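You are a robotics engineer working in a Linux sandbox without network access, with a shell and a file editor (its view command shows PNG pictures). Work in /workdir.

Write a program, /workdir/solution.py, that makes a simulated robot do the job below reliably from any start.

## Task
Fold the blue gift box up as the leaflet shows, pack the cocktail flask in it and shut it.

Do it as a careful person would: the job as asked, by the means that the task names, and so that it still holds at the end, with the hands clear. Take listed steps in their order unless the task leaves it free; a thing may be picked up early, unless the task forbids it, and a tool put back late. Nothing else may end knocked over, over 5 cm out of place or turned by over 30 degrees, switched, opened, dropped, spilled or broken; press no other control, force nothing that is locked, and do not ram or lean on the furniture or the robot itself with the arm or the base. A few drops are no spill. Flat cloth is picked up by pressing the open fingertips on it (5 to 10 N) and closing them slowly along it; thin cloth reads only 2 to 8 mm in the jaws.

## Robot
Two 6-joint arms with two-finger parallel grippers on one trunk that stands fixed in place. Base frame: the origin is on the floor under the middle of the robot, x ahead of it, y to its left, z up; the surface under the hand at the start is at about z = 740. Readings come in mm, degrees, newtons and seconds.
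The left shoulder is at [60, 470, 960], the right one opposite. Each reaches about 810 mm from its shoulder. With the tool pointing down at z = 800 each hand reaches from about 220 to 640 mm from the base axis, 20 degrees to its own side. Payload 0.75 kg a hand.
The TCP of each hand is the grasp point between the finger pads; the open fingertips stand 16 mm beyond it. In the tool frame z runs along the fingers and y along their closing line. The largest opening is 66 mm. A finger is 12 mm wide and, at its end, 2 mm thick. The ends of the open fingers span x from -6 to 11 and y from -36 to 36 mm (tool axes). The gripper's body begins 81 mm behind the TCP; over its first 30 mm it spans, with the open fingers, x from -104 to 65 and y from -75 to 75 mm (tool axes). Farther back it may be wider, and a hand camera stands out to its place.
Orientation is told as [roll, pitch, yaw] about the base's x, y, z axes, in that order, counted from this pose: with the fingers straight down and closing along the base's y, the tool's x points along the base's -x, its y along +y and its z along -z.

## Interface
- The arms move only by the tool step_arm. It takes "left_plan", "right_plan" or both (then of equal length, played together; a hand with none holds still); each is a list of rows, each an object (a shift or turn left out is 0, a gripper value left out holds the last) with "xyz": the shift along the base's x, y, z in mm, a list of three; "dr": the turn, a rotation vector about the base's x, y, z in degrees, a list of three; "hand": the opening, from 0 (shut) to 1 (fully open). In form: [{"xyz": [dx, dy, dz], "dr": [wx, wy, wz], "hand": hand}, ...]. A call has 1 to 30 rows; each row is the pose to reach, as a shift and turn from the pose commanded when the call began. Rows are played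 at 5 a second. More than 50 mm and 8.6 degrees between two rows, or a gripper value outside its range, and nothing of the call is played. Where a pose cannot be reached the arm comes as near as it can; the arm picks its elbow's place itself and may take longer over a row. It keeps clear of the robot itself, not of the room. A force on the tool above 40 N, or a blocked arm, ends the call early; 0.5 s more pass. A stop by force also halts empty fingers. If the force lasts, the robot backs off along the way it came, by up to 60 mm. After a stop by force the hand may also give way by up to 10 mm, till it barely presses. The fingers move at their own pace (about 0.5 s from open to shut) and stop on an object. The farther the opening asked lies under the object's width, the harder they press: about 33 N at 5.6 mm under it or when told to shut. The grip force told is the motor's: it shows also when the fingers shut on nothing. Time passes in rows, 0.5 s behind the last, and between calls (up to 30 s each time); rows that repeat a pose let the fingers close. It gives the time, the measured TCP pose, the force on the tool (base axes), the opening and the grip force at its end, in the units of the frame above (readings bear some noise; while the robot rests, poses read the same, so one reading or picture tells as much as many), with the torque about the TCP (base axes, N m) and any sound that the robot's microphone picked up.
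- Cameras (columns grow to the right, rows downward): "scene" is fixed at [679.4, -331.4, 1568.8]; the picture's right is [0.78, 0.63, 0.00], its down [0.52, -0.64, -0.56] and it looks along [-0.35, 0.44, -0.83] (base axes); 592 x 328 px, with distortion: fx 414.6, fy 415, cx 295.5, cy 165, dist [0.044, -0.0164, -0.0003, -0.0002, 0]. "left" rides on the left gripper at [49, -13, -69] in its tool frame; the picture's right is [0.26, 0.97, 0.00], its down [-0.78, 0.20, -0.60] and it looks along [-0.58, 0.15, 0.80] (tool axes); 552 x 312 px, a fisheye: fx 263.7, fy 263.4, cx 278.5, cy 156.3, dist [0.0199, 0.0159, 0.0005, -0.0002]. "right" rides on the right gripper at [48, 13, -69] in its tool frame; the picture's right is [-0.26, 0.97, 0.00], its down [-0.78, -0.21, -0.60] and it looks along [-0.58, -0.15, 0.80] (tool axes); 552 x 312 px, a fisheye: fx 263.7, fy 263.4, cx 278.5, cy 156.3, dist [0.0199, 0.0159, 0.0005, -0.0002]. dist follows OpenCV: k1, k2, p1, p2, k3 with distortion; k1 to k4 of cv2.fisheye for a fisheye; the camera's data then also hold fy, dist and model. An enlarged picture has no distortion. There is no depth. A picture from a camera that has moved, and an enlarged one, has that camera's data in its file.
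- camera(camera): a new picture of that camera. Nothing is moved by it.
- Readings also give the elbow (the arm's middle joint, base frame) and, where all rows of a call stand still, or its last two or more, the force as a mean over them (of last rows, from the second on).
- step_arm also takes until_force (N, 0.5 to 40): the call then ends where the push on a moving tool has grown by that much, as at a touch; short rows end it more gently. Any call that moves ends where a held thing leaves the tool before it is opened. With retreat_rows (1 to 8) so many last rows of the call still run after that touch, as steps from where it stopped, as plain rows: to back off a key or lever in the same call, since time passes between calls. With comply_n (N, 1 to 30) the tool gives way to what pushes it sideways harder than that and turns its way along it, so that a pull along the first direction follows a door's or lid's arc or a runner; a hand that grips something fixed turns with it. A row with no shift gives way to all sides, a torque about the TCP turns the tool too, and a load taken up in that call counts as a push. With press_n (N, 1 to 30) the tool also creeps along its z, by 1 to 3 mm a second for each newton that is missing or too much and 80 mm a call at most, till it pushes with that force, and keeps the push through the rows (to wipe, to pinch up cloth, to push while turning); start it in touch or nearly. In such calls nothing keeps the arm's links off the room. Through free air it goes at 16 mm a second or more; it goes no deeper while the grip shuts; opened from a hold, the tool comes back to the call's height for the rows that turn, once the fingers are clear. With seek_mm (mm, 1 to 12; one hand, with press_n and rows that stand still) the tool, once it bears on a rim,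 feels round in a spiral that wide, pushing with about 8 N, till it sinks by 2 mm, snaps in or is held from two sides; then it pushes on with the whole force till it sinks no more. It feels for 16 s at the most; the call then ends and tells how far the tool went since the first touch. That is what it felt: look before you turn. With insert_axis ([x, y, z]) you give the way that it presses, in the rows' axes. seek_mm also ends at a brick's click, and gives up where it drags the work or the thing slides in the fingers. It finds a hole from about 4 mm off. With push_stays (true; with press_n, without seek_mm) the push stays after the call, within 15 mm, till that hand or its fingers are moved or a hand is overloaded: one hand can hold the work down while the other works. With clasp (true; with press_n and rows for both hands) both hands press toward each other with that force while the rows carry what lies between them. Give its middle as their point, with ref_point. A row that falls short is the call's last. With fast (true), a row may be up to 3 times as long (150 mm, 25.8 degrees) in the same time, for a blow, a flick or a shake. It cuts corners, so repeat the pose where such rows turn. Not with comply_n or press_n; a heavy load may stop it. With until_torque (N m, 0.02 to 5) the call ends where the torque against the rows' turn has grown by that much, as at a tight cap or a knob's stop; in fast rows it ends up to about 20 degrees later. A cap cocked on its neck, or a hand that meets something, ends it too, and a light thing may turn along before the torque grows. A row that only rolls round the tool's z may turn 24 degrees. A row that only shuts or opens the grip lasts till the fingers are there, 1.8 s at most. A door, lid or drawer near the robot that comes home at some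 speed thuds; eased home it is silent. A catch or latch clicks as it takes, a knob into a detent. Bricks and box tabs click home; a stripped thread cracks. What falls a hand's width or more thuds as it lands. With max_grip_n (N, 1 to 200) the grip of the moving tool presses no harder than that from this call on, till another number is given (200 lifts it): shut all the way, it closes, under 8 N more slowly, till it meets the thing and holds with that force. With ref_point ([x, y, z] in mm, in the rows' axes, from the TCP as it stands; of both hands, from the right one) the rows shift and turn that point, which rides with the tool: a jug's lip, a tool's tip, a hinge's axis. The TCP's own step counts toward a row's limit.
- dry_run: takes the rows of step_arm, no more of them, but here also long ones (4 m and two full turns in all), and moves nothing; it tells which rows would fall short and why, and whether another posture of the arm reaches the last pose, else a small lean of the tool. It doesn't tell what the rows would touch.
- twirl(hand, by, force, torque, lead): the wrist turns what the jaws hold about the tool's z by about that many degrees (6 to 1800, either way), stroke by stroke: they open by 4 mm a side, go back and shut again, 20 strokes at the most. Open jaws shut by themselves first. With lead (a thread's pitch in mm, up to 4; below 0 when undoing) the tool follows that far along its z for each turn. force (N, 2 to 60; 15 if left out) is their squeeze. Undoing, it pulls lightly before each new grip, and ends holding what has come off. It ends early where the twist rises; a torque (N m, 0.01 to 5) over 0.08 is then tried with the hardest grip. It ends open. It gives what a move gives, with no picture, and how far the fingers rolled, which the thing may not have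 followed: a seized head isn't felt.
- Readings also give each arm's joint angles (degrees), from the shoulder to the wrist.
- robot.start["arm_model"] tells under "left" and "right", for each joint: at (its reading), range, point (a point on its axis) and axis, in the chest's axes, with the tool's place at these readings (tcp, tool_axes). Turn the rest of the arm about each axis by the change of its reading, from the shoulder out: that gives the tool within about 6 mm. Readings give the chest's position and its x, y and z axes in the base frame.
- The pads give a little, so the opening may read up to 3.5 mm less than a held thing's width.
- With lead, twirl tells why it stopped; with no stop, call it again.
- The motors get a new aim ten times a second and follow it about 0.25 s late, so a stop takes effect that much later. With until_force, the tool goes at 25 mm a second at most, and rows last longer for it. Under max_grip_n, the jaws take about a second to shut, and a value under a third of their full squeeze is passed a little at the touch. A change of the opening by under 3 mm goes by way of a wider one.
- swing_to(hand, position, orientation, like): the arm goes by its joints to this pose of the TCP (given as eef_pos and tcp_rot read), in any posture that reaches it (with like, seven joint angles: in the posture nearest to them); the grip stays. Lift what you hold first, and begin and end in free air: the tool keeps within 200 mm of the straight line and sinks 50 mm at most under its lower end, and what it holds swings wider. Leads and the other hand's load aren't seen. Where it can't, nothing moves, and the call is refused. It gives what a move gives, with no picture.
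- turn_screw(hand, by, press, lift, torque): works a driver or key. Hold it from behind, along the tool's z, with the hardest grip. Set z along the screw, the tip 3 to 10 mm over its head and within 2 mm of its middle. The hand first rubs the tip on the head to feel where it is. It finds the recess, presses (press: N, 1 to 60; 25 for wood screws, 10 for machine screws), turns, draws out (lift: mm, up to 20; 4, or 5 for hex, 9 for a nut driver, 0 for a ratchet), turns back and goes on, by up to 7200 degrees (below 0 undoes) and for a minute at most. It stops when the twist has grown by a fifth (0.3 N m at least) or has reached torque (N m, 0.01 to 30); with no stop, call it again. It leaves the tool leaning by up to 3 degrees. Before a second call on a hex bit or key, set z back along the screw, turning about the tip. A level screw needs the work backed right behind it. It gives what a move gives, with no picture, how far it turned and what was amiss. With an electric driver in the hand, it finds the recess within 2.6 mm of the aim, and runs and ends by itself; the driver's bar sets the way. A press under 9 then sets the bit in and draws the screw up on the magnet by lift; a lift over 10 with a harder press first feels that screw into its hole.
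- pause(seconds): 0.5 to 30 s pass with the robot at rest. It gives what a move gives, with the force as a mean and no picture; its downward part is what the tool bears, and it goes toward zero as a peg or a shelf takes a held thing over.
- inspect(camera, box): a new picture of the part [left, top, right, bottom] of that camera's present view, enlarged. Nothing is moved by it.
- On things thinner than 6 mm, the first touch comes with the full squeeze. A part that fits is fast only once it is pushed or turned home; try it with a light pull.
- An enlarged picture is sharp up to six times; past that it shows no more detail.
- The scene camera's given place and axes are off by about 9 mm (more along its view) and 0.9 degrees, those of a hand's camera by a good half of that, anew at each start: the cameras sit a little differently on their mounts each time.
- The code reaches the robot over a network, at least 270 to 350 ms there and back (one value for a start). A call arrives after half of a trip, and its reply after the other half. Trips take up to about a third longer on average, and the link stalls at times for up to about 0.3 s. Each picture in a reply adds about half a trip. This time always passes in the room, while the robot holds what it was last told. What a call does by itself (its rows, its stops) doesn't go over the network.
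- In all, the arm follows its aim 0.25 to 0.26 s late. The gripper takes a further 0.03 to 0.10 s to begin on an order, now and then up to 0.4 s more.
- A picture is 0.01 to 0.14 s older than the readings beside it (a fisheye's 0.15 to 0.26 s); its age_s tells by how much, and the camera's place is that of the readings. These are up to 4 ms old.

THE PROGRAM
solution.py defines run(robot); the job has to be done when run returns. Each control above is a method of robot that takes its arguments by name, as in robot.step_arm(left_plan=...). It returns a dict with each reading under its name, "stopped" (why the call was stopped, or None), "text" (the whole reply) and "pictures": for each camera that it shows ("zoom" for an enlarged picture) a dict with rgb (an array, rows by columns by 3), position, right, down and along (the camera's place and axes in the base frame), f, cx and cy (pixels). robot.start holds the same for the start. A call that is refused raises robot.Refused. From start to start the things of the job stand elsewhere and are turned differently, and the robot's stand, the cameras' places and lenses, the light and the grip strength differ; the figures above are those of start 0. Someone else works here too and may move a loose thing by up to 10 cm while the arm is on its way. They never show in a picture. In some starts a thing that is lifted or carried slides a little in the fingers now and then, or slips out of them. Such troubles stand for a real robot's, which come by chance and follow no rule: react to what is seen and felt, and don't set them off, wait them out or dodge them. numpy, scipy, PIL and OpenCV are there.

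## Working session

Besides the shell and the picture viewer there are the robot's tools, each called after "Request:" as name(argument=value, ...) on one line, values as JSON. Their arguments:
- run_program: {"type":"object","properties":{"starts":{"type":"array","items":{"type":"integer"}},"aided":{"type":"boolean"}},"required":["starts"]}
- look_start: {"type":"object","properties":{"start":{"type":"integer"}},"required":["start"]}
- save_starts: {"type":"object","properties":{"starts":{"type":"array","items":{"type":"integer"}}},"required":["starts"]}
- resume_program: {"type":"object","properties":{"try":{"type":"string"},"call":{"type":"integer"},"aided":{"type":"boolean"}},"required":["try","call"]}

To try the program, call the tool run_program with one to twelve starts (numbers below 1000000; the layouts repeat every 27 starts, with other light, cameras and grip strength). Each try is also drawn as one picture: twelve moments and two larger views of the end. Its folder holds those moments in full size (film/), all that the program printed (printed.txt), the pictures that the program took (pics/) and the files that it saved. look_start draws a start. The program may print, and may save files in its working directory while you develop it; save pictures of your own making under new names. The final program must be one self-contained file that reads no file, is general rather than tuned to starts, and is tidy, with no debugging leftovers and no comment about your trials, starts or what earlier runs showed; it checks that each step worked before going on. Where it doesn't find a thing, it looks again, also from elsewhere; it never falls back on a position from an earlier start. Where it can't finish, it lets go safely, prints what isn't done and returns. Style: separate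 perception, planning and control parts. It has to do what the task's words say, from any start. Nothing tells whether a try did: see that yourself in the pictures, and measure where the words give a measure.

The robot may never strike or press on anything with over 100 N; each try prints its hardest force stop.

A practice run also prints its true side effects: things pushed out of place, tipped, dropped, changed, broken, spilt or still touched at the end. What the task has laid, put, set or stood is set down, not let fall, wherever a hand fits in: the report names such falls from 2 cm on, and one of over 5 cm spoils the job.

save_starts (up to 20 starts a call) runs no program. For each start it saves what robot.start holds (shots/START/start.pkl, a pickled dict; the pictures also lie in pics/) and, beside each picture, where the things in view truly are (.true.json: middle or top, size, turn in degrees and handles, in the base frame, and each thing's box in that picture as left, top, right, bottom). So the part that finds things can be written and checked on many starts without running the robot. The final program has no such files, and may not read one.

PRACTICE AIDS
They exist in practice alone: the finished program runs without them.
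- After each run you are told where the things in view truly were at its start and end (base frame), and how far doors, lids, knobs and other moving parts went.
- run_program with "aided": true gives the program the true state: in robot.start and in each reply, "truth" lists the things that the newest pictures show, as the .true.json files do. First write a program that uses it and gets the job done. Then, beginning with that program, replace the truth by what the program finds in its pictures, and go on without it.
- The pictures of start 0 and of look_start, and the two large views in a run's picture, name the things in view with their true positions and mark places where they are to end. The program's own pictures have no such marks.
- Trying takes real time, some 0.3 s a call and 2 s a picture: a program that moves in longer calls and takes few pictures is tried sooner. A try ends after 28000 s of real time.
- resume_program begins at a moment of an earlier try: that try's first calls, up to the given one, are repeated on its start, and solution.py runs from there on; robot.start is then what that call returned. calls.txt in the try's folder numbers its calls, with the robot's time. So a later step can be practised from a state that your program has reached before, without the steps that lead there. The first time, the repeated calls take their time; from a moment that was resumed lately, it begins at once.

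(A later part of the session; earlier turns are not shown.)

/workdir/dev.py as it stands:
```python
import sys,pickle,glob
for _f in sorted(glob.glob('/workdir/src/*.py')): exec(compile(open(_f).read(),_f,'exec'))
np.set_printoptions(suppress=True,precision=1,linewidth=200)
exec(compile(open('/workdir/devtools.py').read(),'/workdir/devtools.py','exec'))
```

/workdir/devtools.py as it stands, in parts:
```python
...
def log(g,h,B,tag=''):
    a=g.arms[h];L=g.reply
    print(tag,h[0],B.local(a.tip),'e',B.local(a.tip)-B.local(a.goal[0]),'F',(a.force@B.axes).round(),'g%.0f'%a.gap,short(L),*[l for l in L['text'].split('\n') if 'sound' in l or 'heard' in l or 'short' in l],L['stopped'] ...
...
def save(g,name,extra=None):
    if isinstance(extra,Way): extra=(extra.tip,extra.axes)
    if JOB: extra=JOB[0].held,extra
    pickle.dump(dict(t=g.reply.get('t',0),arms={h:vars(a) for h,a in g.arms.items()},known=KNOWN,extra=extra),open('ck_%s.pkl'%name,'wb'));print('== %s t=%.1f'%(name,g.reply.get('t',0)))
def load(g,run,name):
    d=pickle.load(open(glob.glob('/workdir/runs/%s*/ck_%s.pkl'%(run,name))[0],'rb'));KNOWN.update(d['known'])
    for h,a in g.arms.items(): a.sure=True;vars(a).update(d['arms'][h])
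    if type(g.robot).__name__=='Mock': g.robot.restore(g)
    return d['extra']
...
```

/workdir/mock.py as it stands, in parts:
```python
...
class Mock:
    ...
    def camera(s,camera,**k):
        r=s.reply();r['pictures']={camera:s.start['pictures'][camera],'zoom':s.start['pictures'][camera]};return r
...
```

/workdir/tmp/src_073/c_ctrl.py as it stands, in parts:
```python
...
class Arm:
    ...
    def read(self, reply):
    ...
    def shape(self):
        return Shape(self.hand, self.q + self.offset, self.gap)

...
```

View /workdir/tmp/a.png

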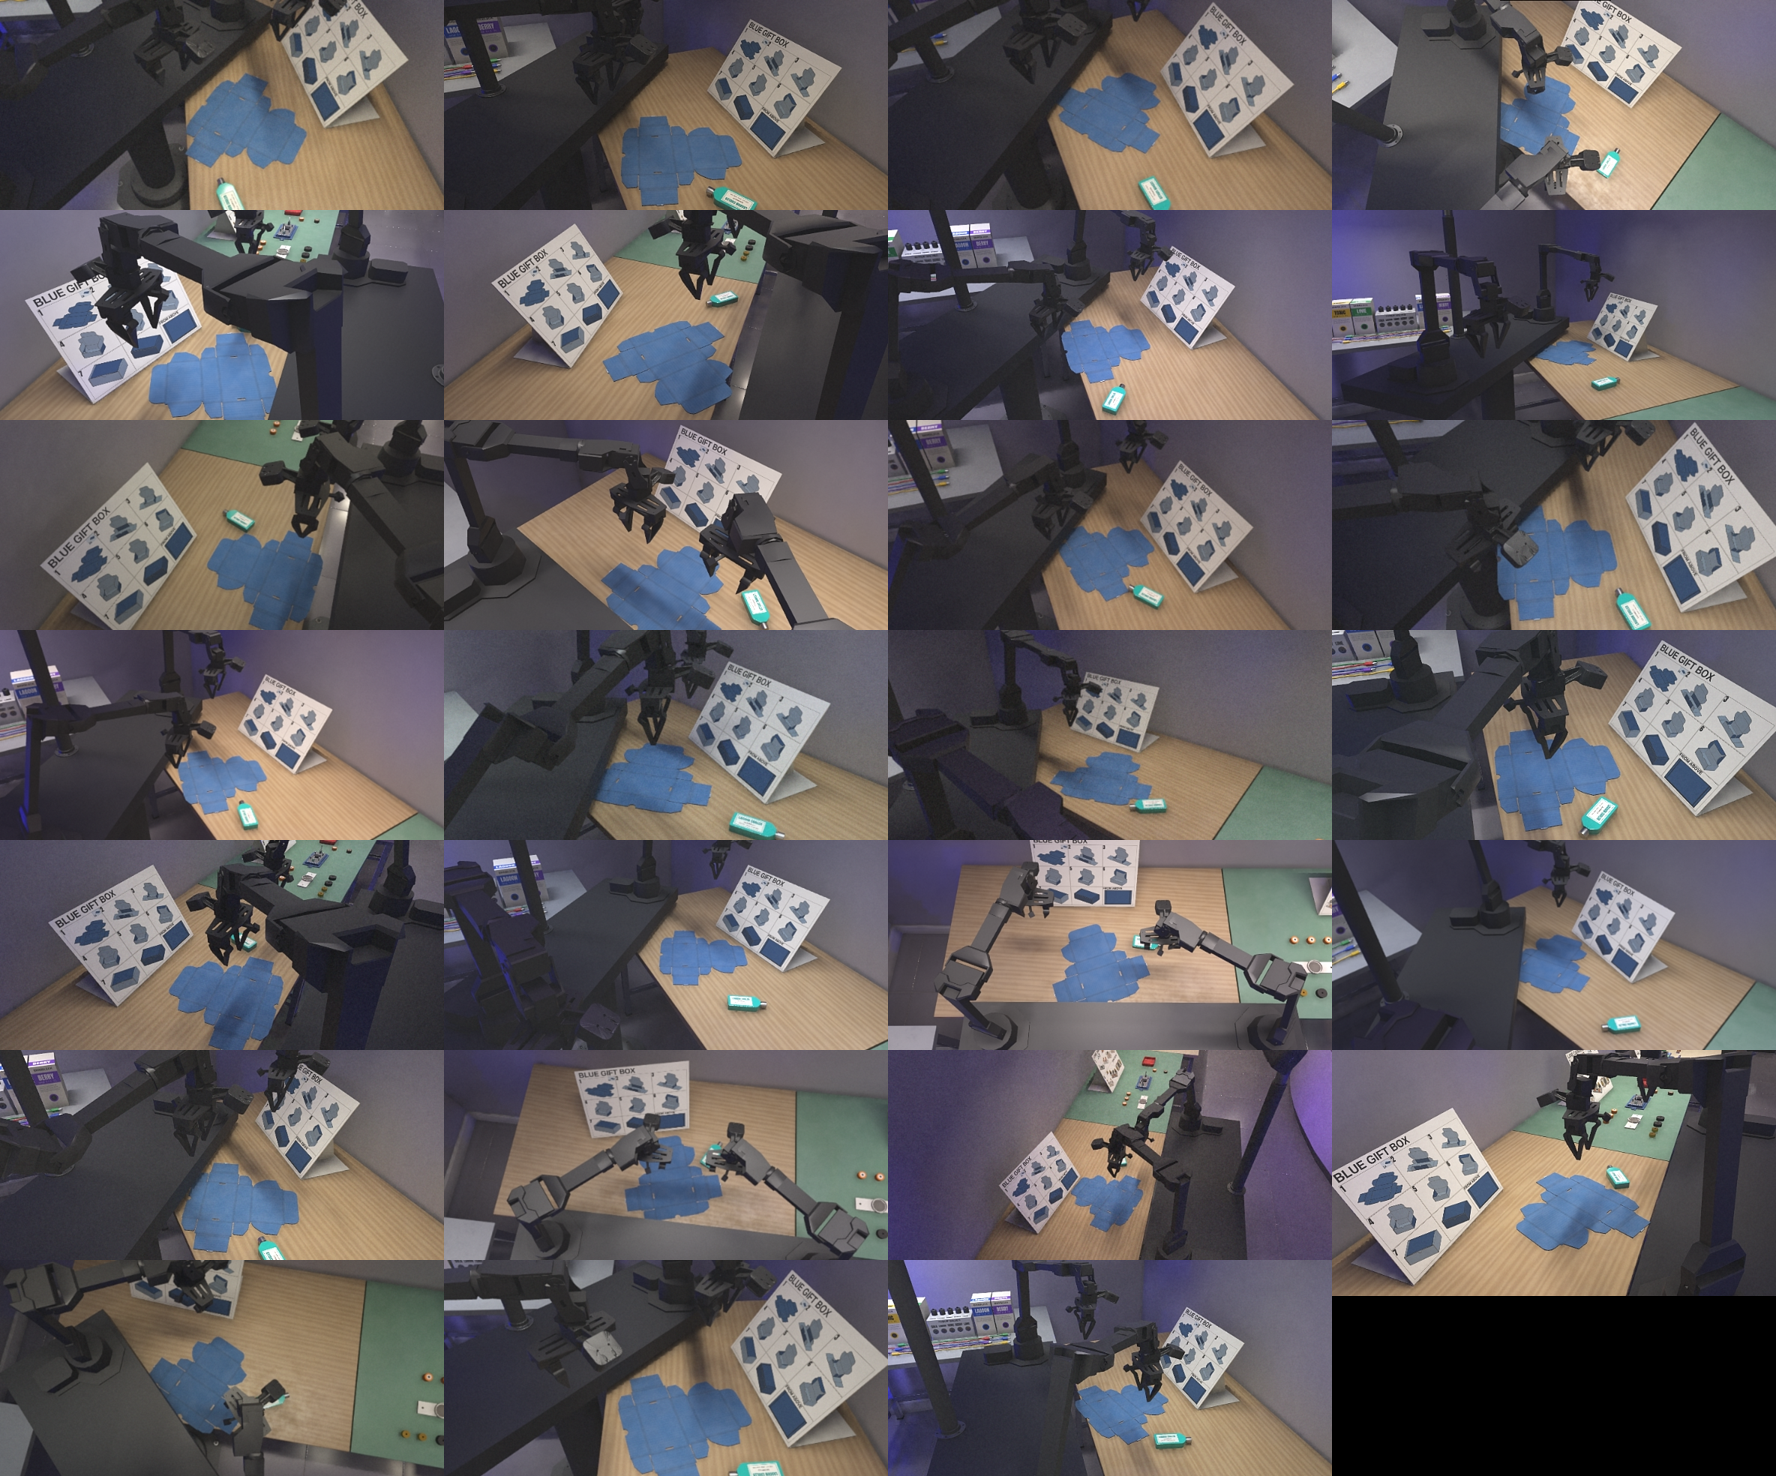

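```bash
cd /workdir; python - <<'E'
exec(open('dev.py').read())
import json
from PIL import Image
ch=set();lf={}
for s in range(27):
    d=pickle.load(open('shots/%d/start.pkl'%s,'rb'))
    ch.add((tuple(np.round(d['chest position'])),tuple(np.ravel(d['chest axes']))))
    for f in glob.glob('shots/%d/pics/*.true.json'%s):
        for t in json.load(open(f))['things']:
            if 'leaf' in t['name']: lf[s]=t
            if 'flask' in t['name']: fl=t
    print(s,d['left_eef_pos'],d['left_tcp_rot'],d['right_eef_pos'],d['right_tcp_rot'],s in lf and (lf[s]['centre'],lf[s]['yaw']),fl['centre'][2])
print(ch,lf[0],fl)
W=Image.new('RGB',(1656,1248))
for i,s in enumerate((0,2,4,7,10,13,19,24,25,14,22,16)):
    d=pickle.load(open('shots/%d/start.pkl'%s,'rb'))
    for k,c in enumerate(('left','right')): W.paste(Image.fromarray(d['pictures'][c]['rgb']).resize((414,208)),((i%2*2+k)*414,i//2*208))
W.save('tmp/a.png')
E
```

```text
0 [401.2, 288.2, 1041.7] [0.4, 0.8, -0.1] [288.0, -22.7, 1060.8] [-0.9, 0.5, 0.2] ([484.0, 506.0, 873.0], -38.0) 752.0
1 [272.8, 95.8, 1066.8] [0.8, 0.4, -0.2] [328.1, -129.1, 1026.1] [-0.8, 0.5, 0.2] False 752.0
2 [395.4, 283.7, 1048.9] [0.3, 0.6, 0.0] [276.6, -81.0, 1073.9] [-0.8, 0.5, 0.3] ([659.0, 301.0, 873.0], -53.0) 752.0
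3 [334.8, 110.9, 999.0] [0.8, 0.6, -0.2] [376.3, -178.4, 985.0] [-0.6, 0.7, 0.3] False 752.0
4 [439.3, 279.2, 1018.8] [0.4, 0.7, -0.1] [336.9, -104.3, 1024.1] [-0.6, 0.4, 0.3] ([648.0, 83.0, 873.0], -109.0) 752.0
5 [318.8, 152.0, 1040.1] [0.7, 0.7, -0.1] [311.6, -165.3, 1057.1] [-0.5, 0.6, 0.3] False 752.0
6 [445.1, 333.0, 999.4] [0.2, 0.8, -0.1] [330.0, -122.8, 985.3] [-0.7, 0.7, 0.2] ([601.0, 495.0, 873.0], -37.0) 752.0
7 [383.4, 352.3, 1011.6] [0.2, 0.8, -0.1] [387.6, -626.9, 1051.2] [0.7, 1.5, -0.1] ([540.0, 413.0, 873.0], -46.0) 752.0
8 [319.9, 151.2, 1059.9] [0.8, 0.5, -0.1] [277.2, -78.4, 1047.3] [-0.7, 0.4, 0.2] False 752.0
9 [319.9, 149.8, 1009.1] [0.5, 0.5, -0.2] [341.3, -87.1, 1001.5] [-0.7, 0.5, 0.2] False 752.0
10 [372.0, 382.2, 1054.0] [0.3, 0.7, -0.1] [288.2, -16.6, 1046.1] [-0.9, 0.5, 0.2] ([620.0, 385.0, 873.0], -43.0) 752.0
11 [356.4, 217.3, 1028.1] [0.6, 0.7, -0.2] [326.1, -133.6, 1009.0] [-0.7, 0.5, 0.3] False 752.0
12 [352.6, 224.7, 1067.4] [0.6, 0.6, -0.2] [331.4, -119.4, 988.3] [-0.6, 0.6, 0.3] False 752.0
13 [424.1, 320.0, 979.3] [0.3, 0.8, -0.1] [352.9, -8.0, 1008.2] [-0.9, 0.6, 0.2] ([613.0, 318.0, 873.0], -60.0) 752.0
14 [331.6, 121.1, 983.6] [0.8, 0.6, -0.2] [317.7, -724.2, 1008.7] [1.1, 1.2, -0.2] False 752.0
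15 [423.0, 279.8, 1004.9] [0.4, 0.8, -0.1] [342.0, -84.7, 1021.5] [-0.8, 0.5, 0.2] False 752.0
16 [367.2, 197.9, 975.5] [0.6, 0.7, -0.1] [397.1, -123.8, 967.5] [-0.8, 0.7, 0.4] False 752.0
17 [430.6, 310.0, 1044.9] [0.4, 0.8, -0.1] [375.5, -649.2, 1049.1] [0.8, 1.4, -0.1] ([641.0, 371.0, 873.0], -41.0) 752.0
18 [424.9, 336.1, 1048.4] [0.3, 0.8, -0.1] [340.5, -90.6, 981.8] [-0.7, 0.5, 0.3] False 752.0
19 [332.6, 375.1, 995.6] [0.2, 0.7, -0.2] [409.8, -559.3, 968.8] [0.3, 1.6, -0.1] ([582.0, 395.0, 873.0], -60.0) 752.0
20 [398.6, 266.6, 1043.3] [0.5, 0.7, -0.1] [288.3, -15.1, 1053.5] [-0.9, 0.4, 0.2] False 752.0
21 [321.9, 145.3, 1053.7] [0.6, 0.6, -0.1] [335.1, -109.5, 1029.2] [-0.7, 0.6, 0.3] False 752.0
22 [351.5, 225.5, 1037.3] [0.5, 0.6, -0.2] [282.9, -50.7, 944.7] [-0.8, 0.4, 0.3] False 752.0
23 [367.3, 198.3, 990.2] [0.5, 0.6, -0.2] [279.2, -71.3, 1061.1] [-0.8, 0.5, 0.3] False 752.0
24 [433.7, 351.0, 1028.7] [0.2, 0.8, -0.1] [352.1, -8.3, 991.3] [-0.9, 0.6, 0.3] ([502.0, 543.0, 873.0], -48.0) 752.0
25 [394.3, 225.8, 1025.0] [0.6, 0.7, -0.2] [333.3, -115.6, 1026.9] [-0.7, 0.4, 0.2] ([544.0, 420.0, 873.0], -36.0) 752.0
26 [265.1, 115.6, 1074.5] [0.7, 0.5, -0.1] [389.5, -146.8, 971.8] [-0.7, 0.7, 0.3] False 752.0
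{((np.float64(-0.0), np.float64(-0.0), np.float64(960.0)), (np.float64(1.0), np.float64(0.0), np.float64(0.0), np.float64(0.0), np.float64(1.0), np.float64(0.0), np.float64(0.0), np.float64(0.0), np.float64(1.0))), ((np.float64(0.0), np.float64(0.0), np.float64(960.0)), (np.float64(1.0), np.float64(0.0004), np.float64(0.0), np.float64(-0.0004), np.float64(1.0), np.float64(0.0), np.float64(0.0), np.float64(0.0), np.float64(1.0)))} {'name': 'leaflet', 'centre': [484.0, 506.0, 873.0], 'size': [420.0, 193.0, 265.0], 'yaw': -38.0, 'tilt': 0, 'foot_top_z': [740.0, 1005.0], 'box': [262, -16, 582, 331]} {'name': 'cocktail flask', 'centre': [500.0, -146.0, 752.0], 'size': [125.0, 52.0, 23.0], 'yaw': -11.0, 'tilt': 0, 'foot_top_z': [740.0, 763.0]}
```

View /workdir/tmp/a.png

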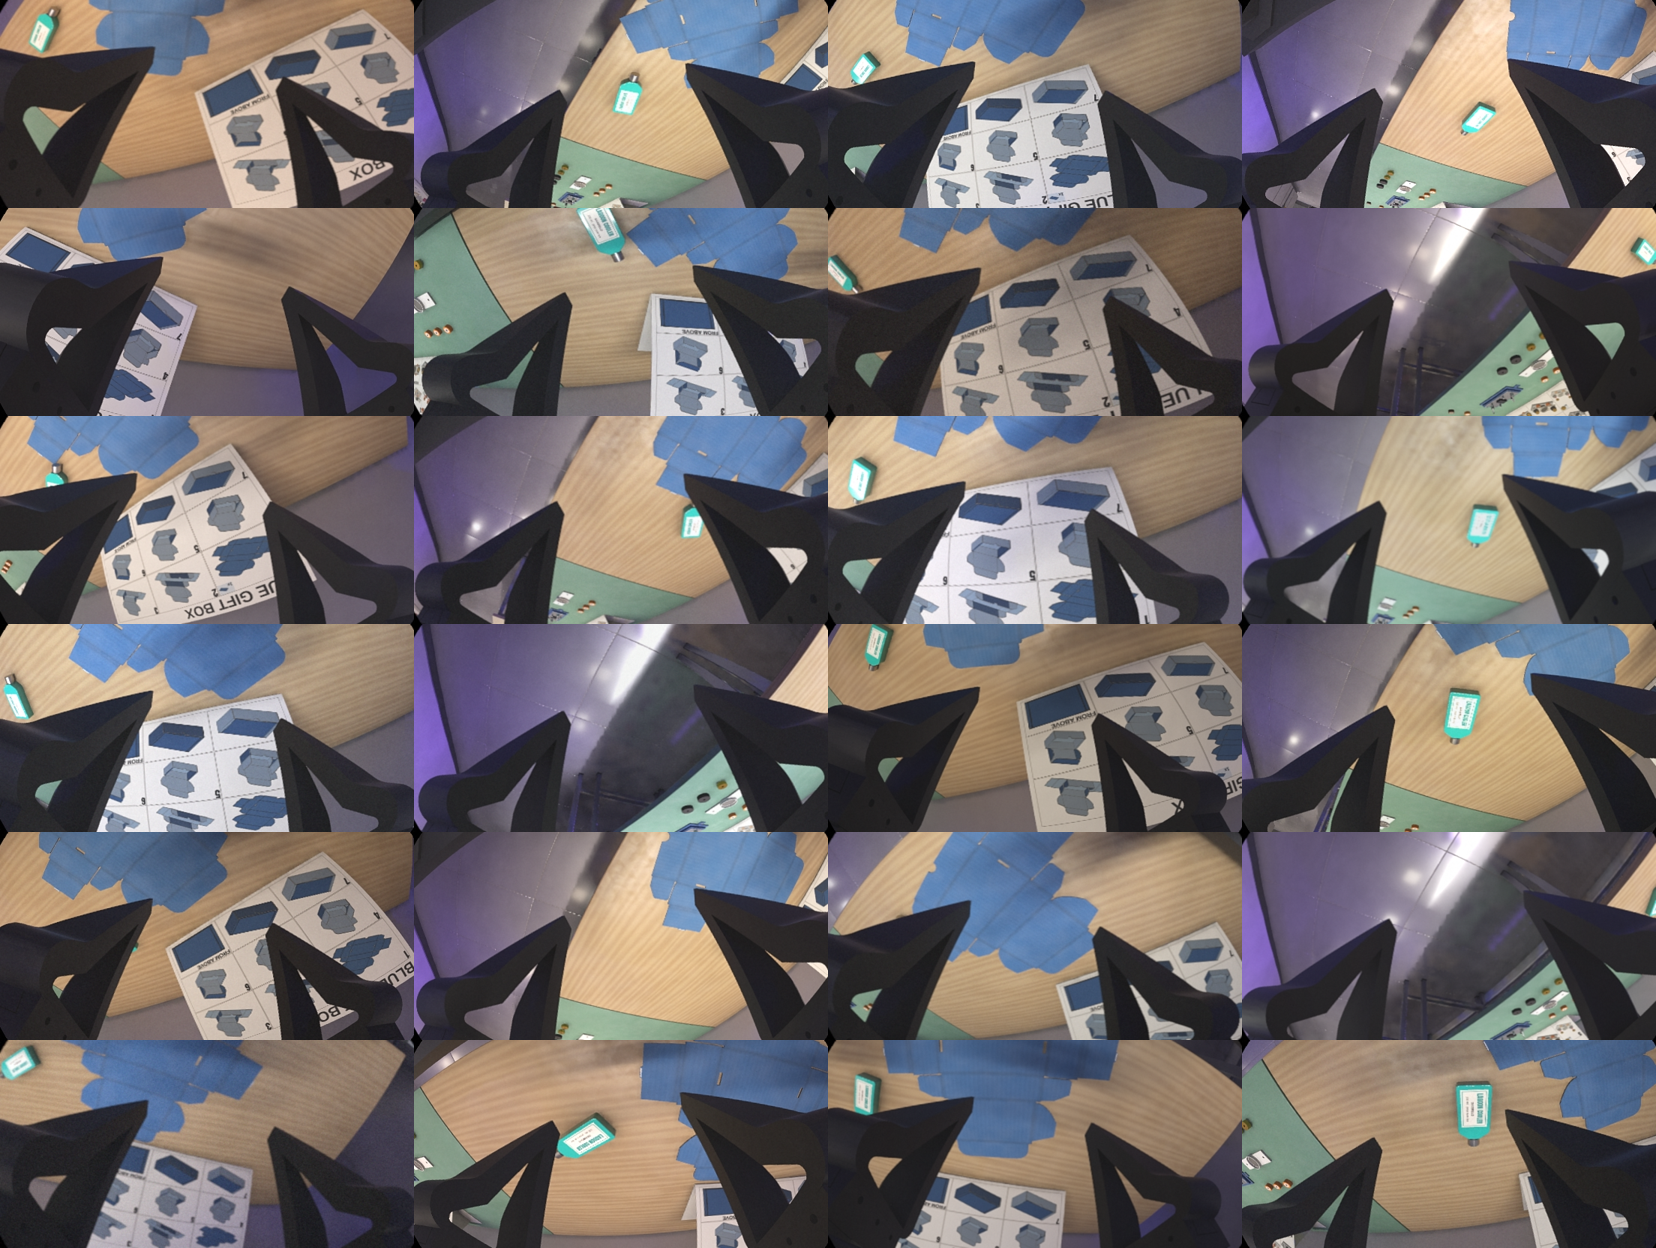

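```bash
cd /workdir; cat > src/d_sight.py <<'E'
# ----------------------------------------------------------------------------
# Perception: pictures, and the poses of things in them
# ----------------------------------------------------------------------------
def smooth_step(values, low, high):
    return np.clip((values - low) / (high - low), 0, 1)


class View:
    """A picture, what its pixels show, and the pose of its camera."""

    def __init__(self, picture):
        self.lens = {key: value for key, value in picture.items() if key != "rgb"}
        u, _, v = np.linalg.svd(np.stack([picture["right"], picture["down"], picture["along"]], 1))
        self.position, self.axes = np.asarray(picture["position"], float), u @ v
        red, green, blue = np.moveaxis(cv2.GaussianBlur(picture["rgb"].astype("f4"), (0, 0), 0.8), 2, 0)
        total = red + green + blue + 25
        self.light = np.log(total)
        self.cool = 1.5 * (blue - red) / total
        bright = smooth_step(total / np.percentile(total, 92), 0.30, 0.42)
        tinted = (green - red) / np.maximum(blue - red, 1)
        self.card = (smooth_step(self.cool, 0.10, 0.20) * smooth_step(tinted, 0.12, 0.25)
                     * smooth_step(tinted, 0.85, 0.75))
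        self.turquoise = smooth_step((green - red) / total, 0.06, 0.11) * smooth_step(tinted, 0.8, 0.95) * bright
        self.table = smooth_step(self.cool, -0.06, -0.11) * smooth_step((green - red) / total, 0.0, -0.015)
        self.pale = bright * smooth_step(np.abs(self.cool), 0.14, 0.09)

    def project(self, points):
        local = (points - self.position) @ self.axes
        x, y, z = local[..., 0], local[..., 1], local[..., 2]
        lens, k = self.lens, self.lens.get("dist")
        if lens.get("model") == "fisheye":
            radius = np.hypot(x, y) + 1e-9
            t = np.minimum(np.arctan2(radius, z), 1.5)
            scale = t * (1 + t ** 2 * (k[0] + t ** 2 * (k[1] + t ** 2 * (k[2] + t ** 2 * k[3])))) / radius
        else:
            scale = 1 / np.maximum(z, 1.0)
            if k is not None:
                r = np.minimum((x * x + y * y) * scale ** 2, 1.5)
                scale = scale * (1 + r * (k[0] + r * (k[1] + r * k[4])))
        return np.stack([lens["cx"] + lens["f"] * scale * x, lens["cy"] + lens.get("fy", lens["f"]) * scale * y], -1)

    def inside(self, pixels, margin=0):
        return np.all((pixels >= margin) & (pixels < np.array(self.card.shape[::-1]) - 1 - margin), axis=-1)

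    def sample(self, image, points):
        pixels = self.project(points)
        index = np.clip(pixels + 0.5, 0, np.array(image.shape[::-1]) - 1).astype(int)
        return image[index[..., 1], index[..., 0]] * self.inside(pixels)
E
cat > tmp/v1.py <<'E'
exec(open('dev.py').read())
from PIL import Image
def vis(v):
    im=np.stack([v.table*200+v.pale*120,v.turquoise*255+v.pale*120+v.table*100,v.card*255+v.pale*120],-1);return np.clip(im,0,255).astype('u1')
W=Image.new('RGB',(1998,1670))
for s in range(27):
    d=pickle.load(open('shots/%d/start.pkl'%s,'rb'))
    for k,c in enumerate(('scene','left','right')): W.paste(Image.fromarray(vis(View(d['pictures'][c]))).resize((222,185)),((s%3*3+k)*222,s//3*185))
W.save('tmp/a.png')
E
python tmp/v1.py
```

```text
(no output)
```

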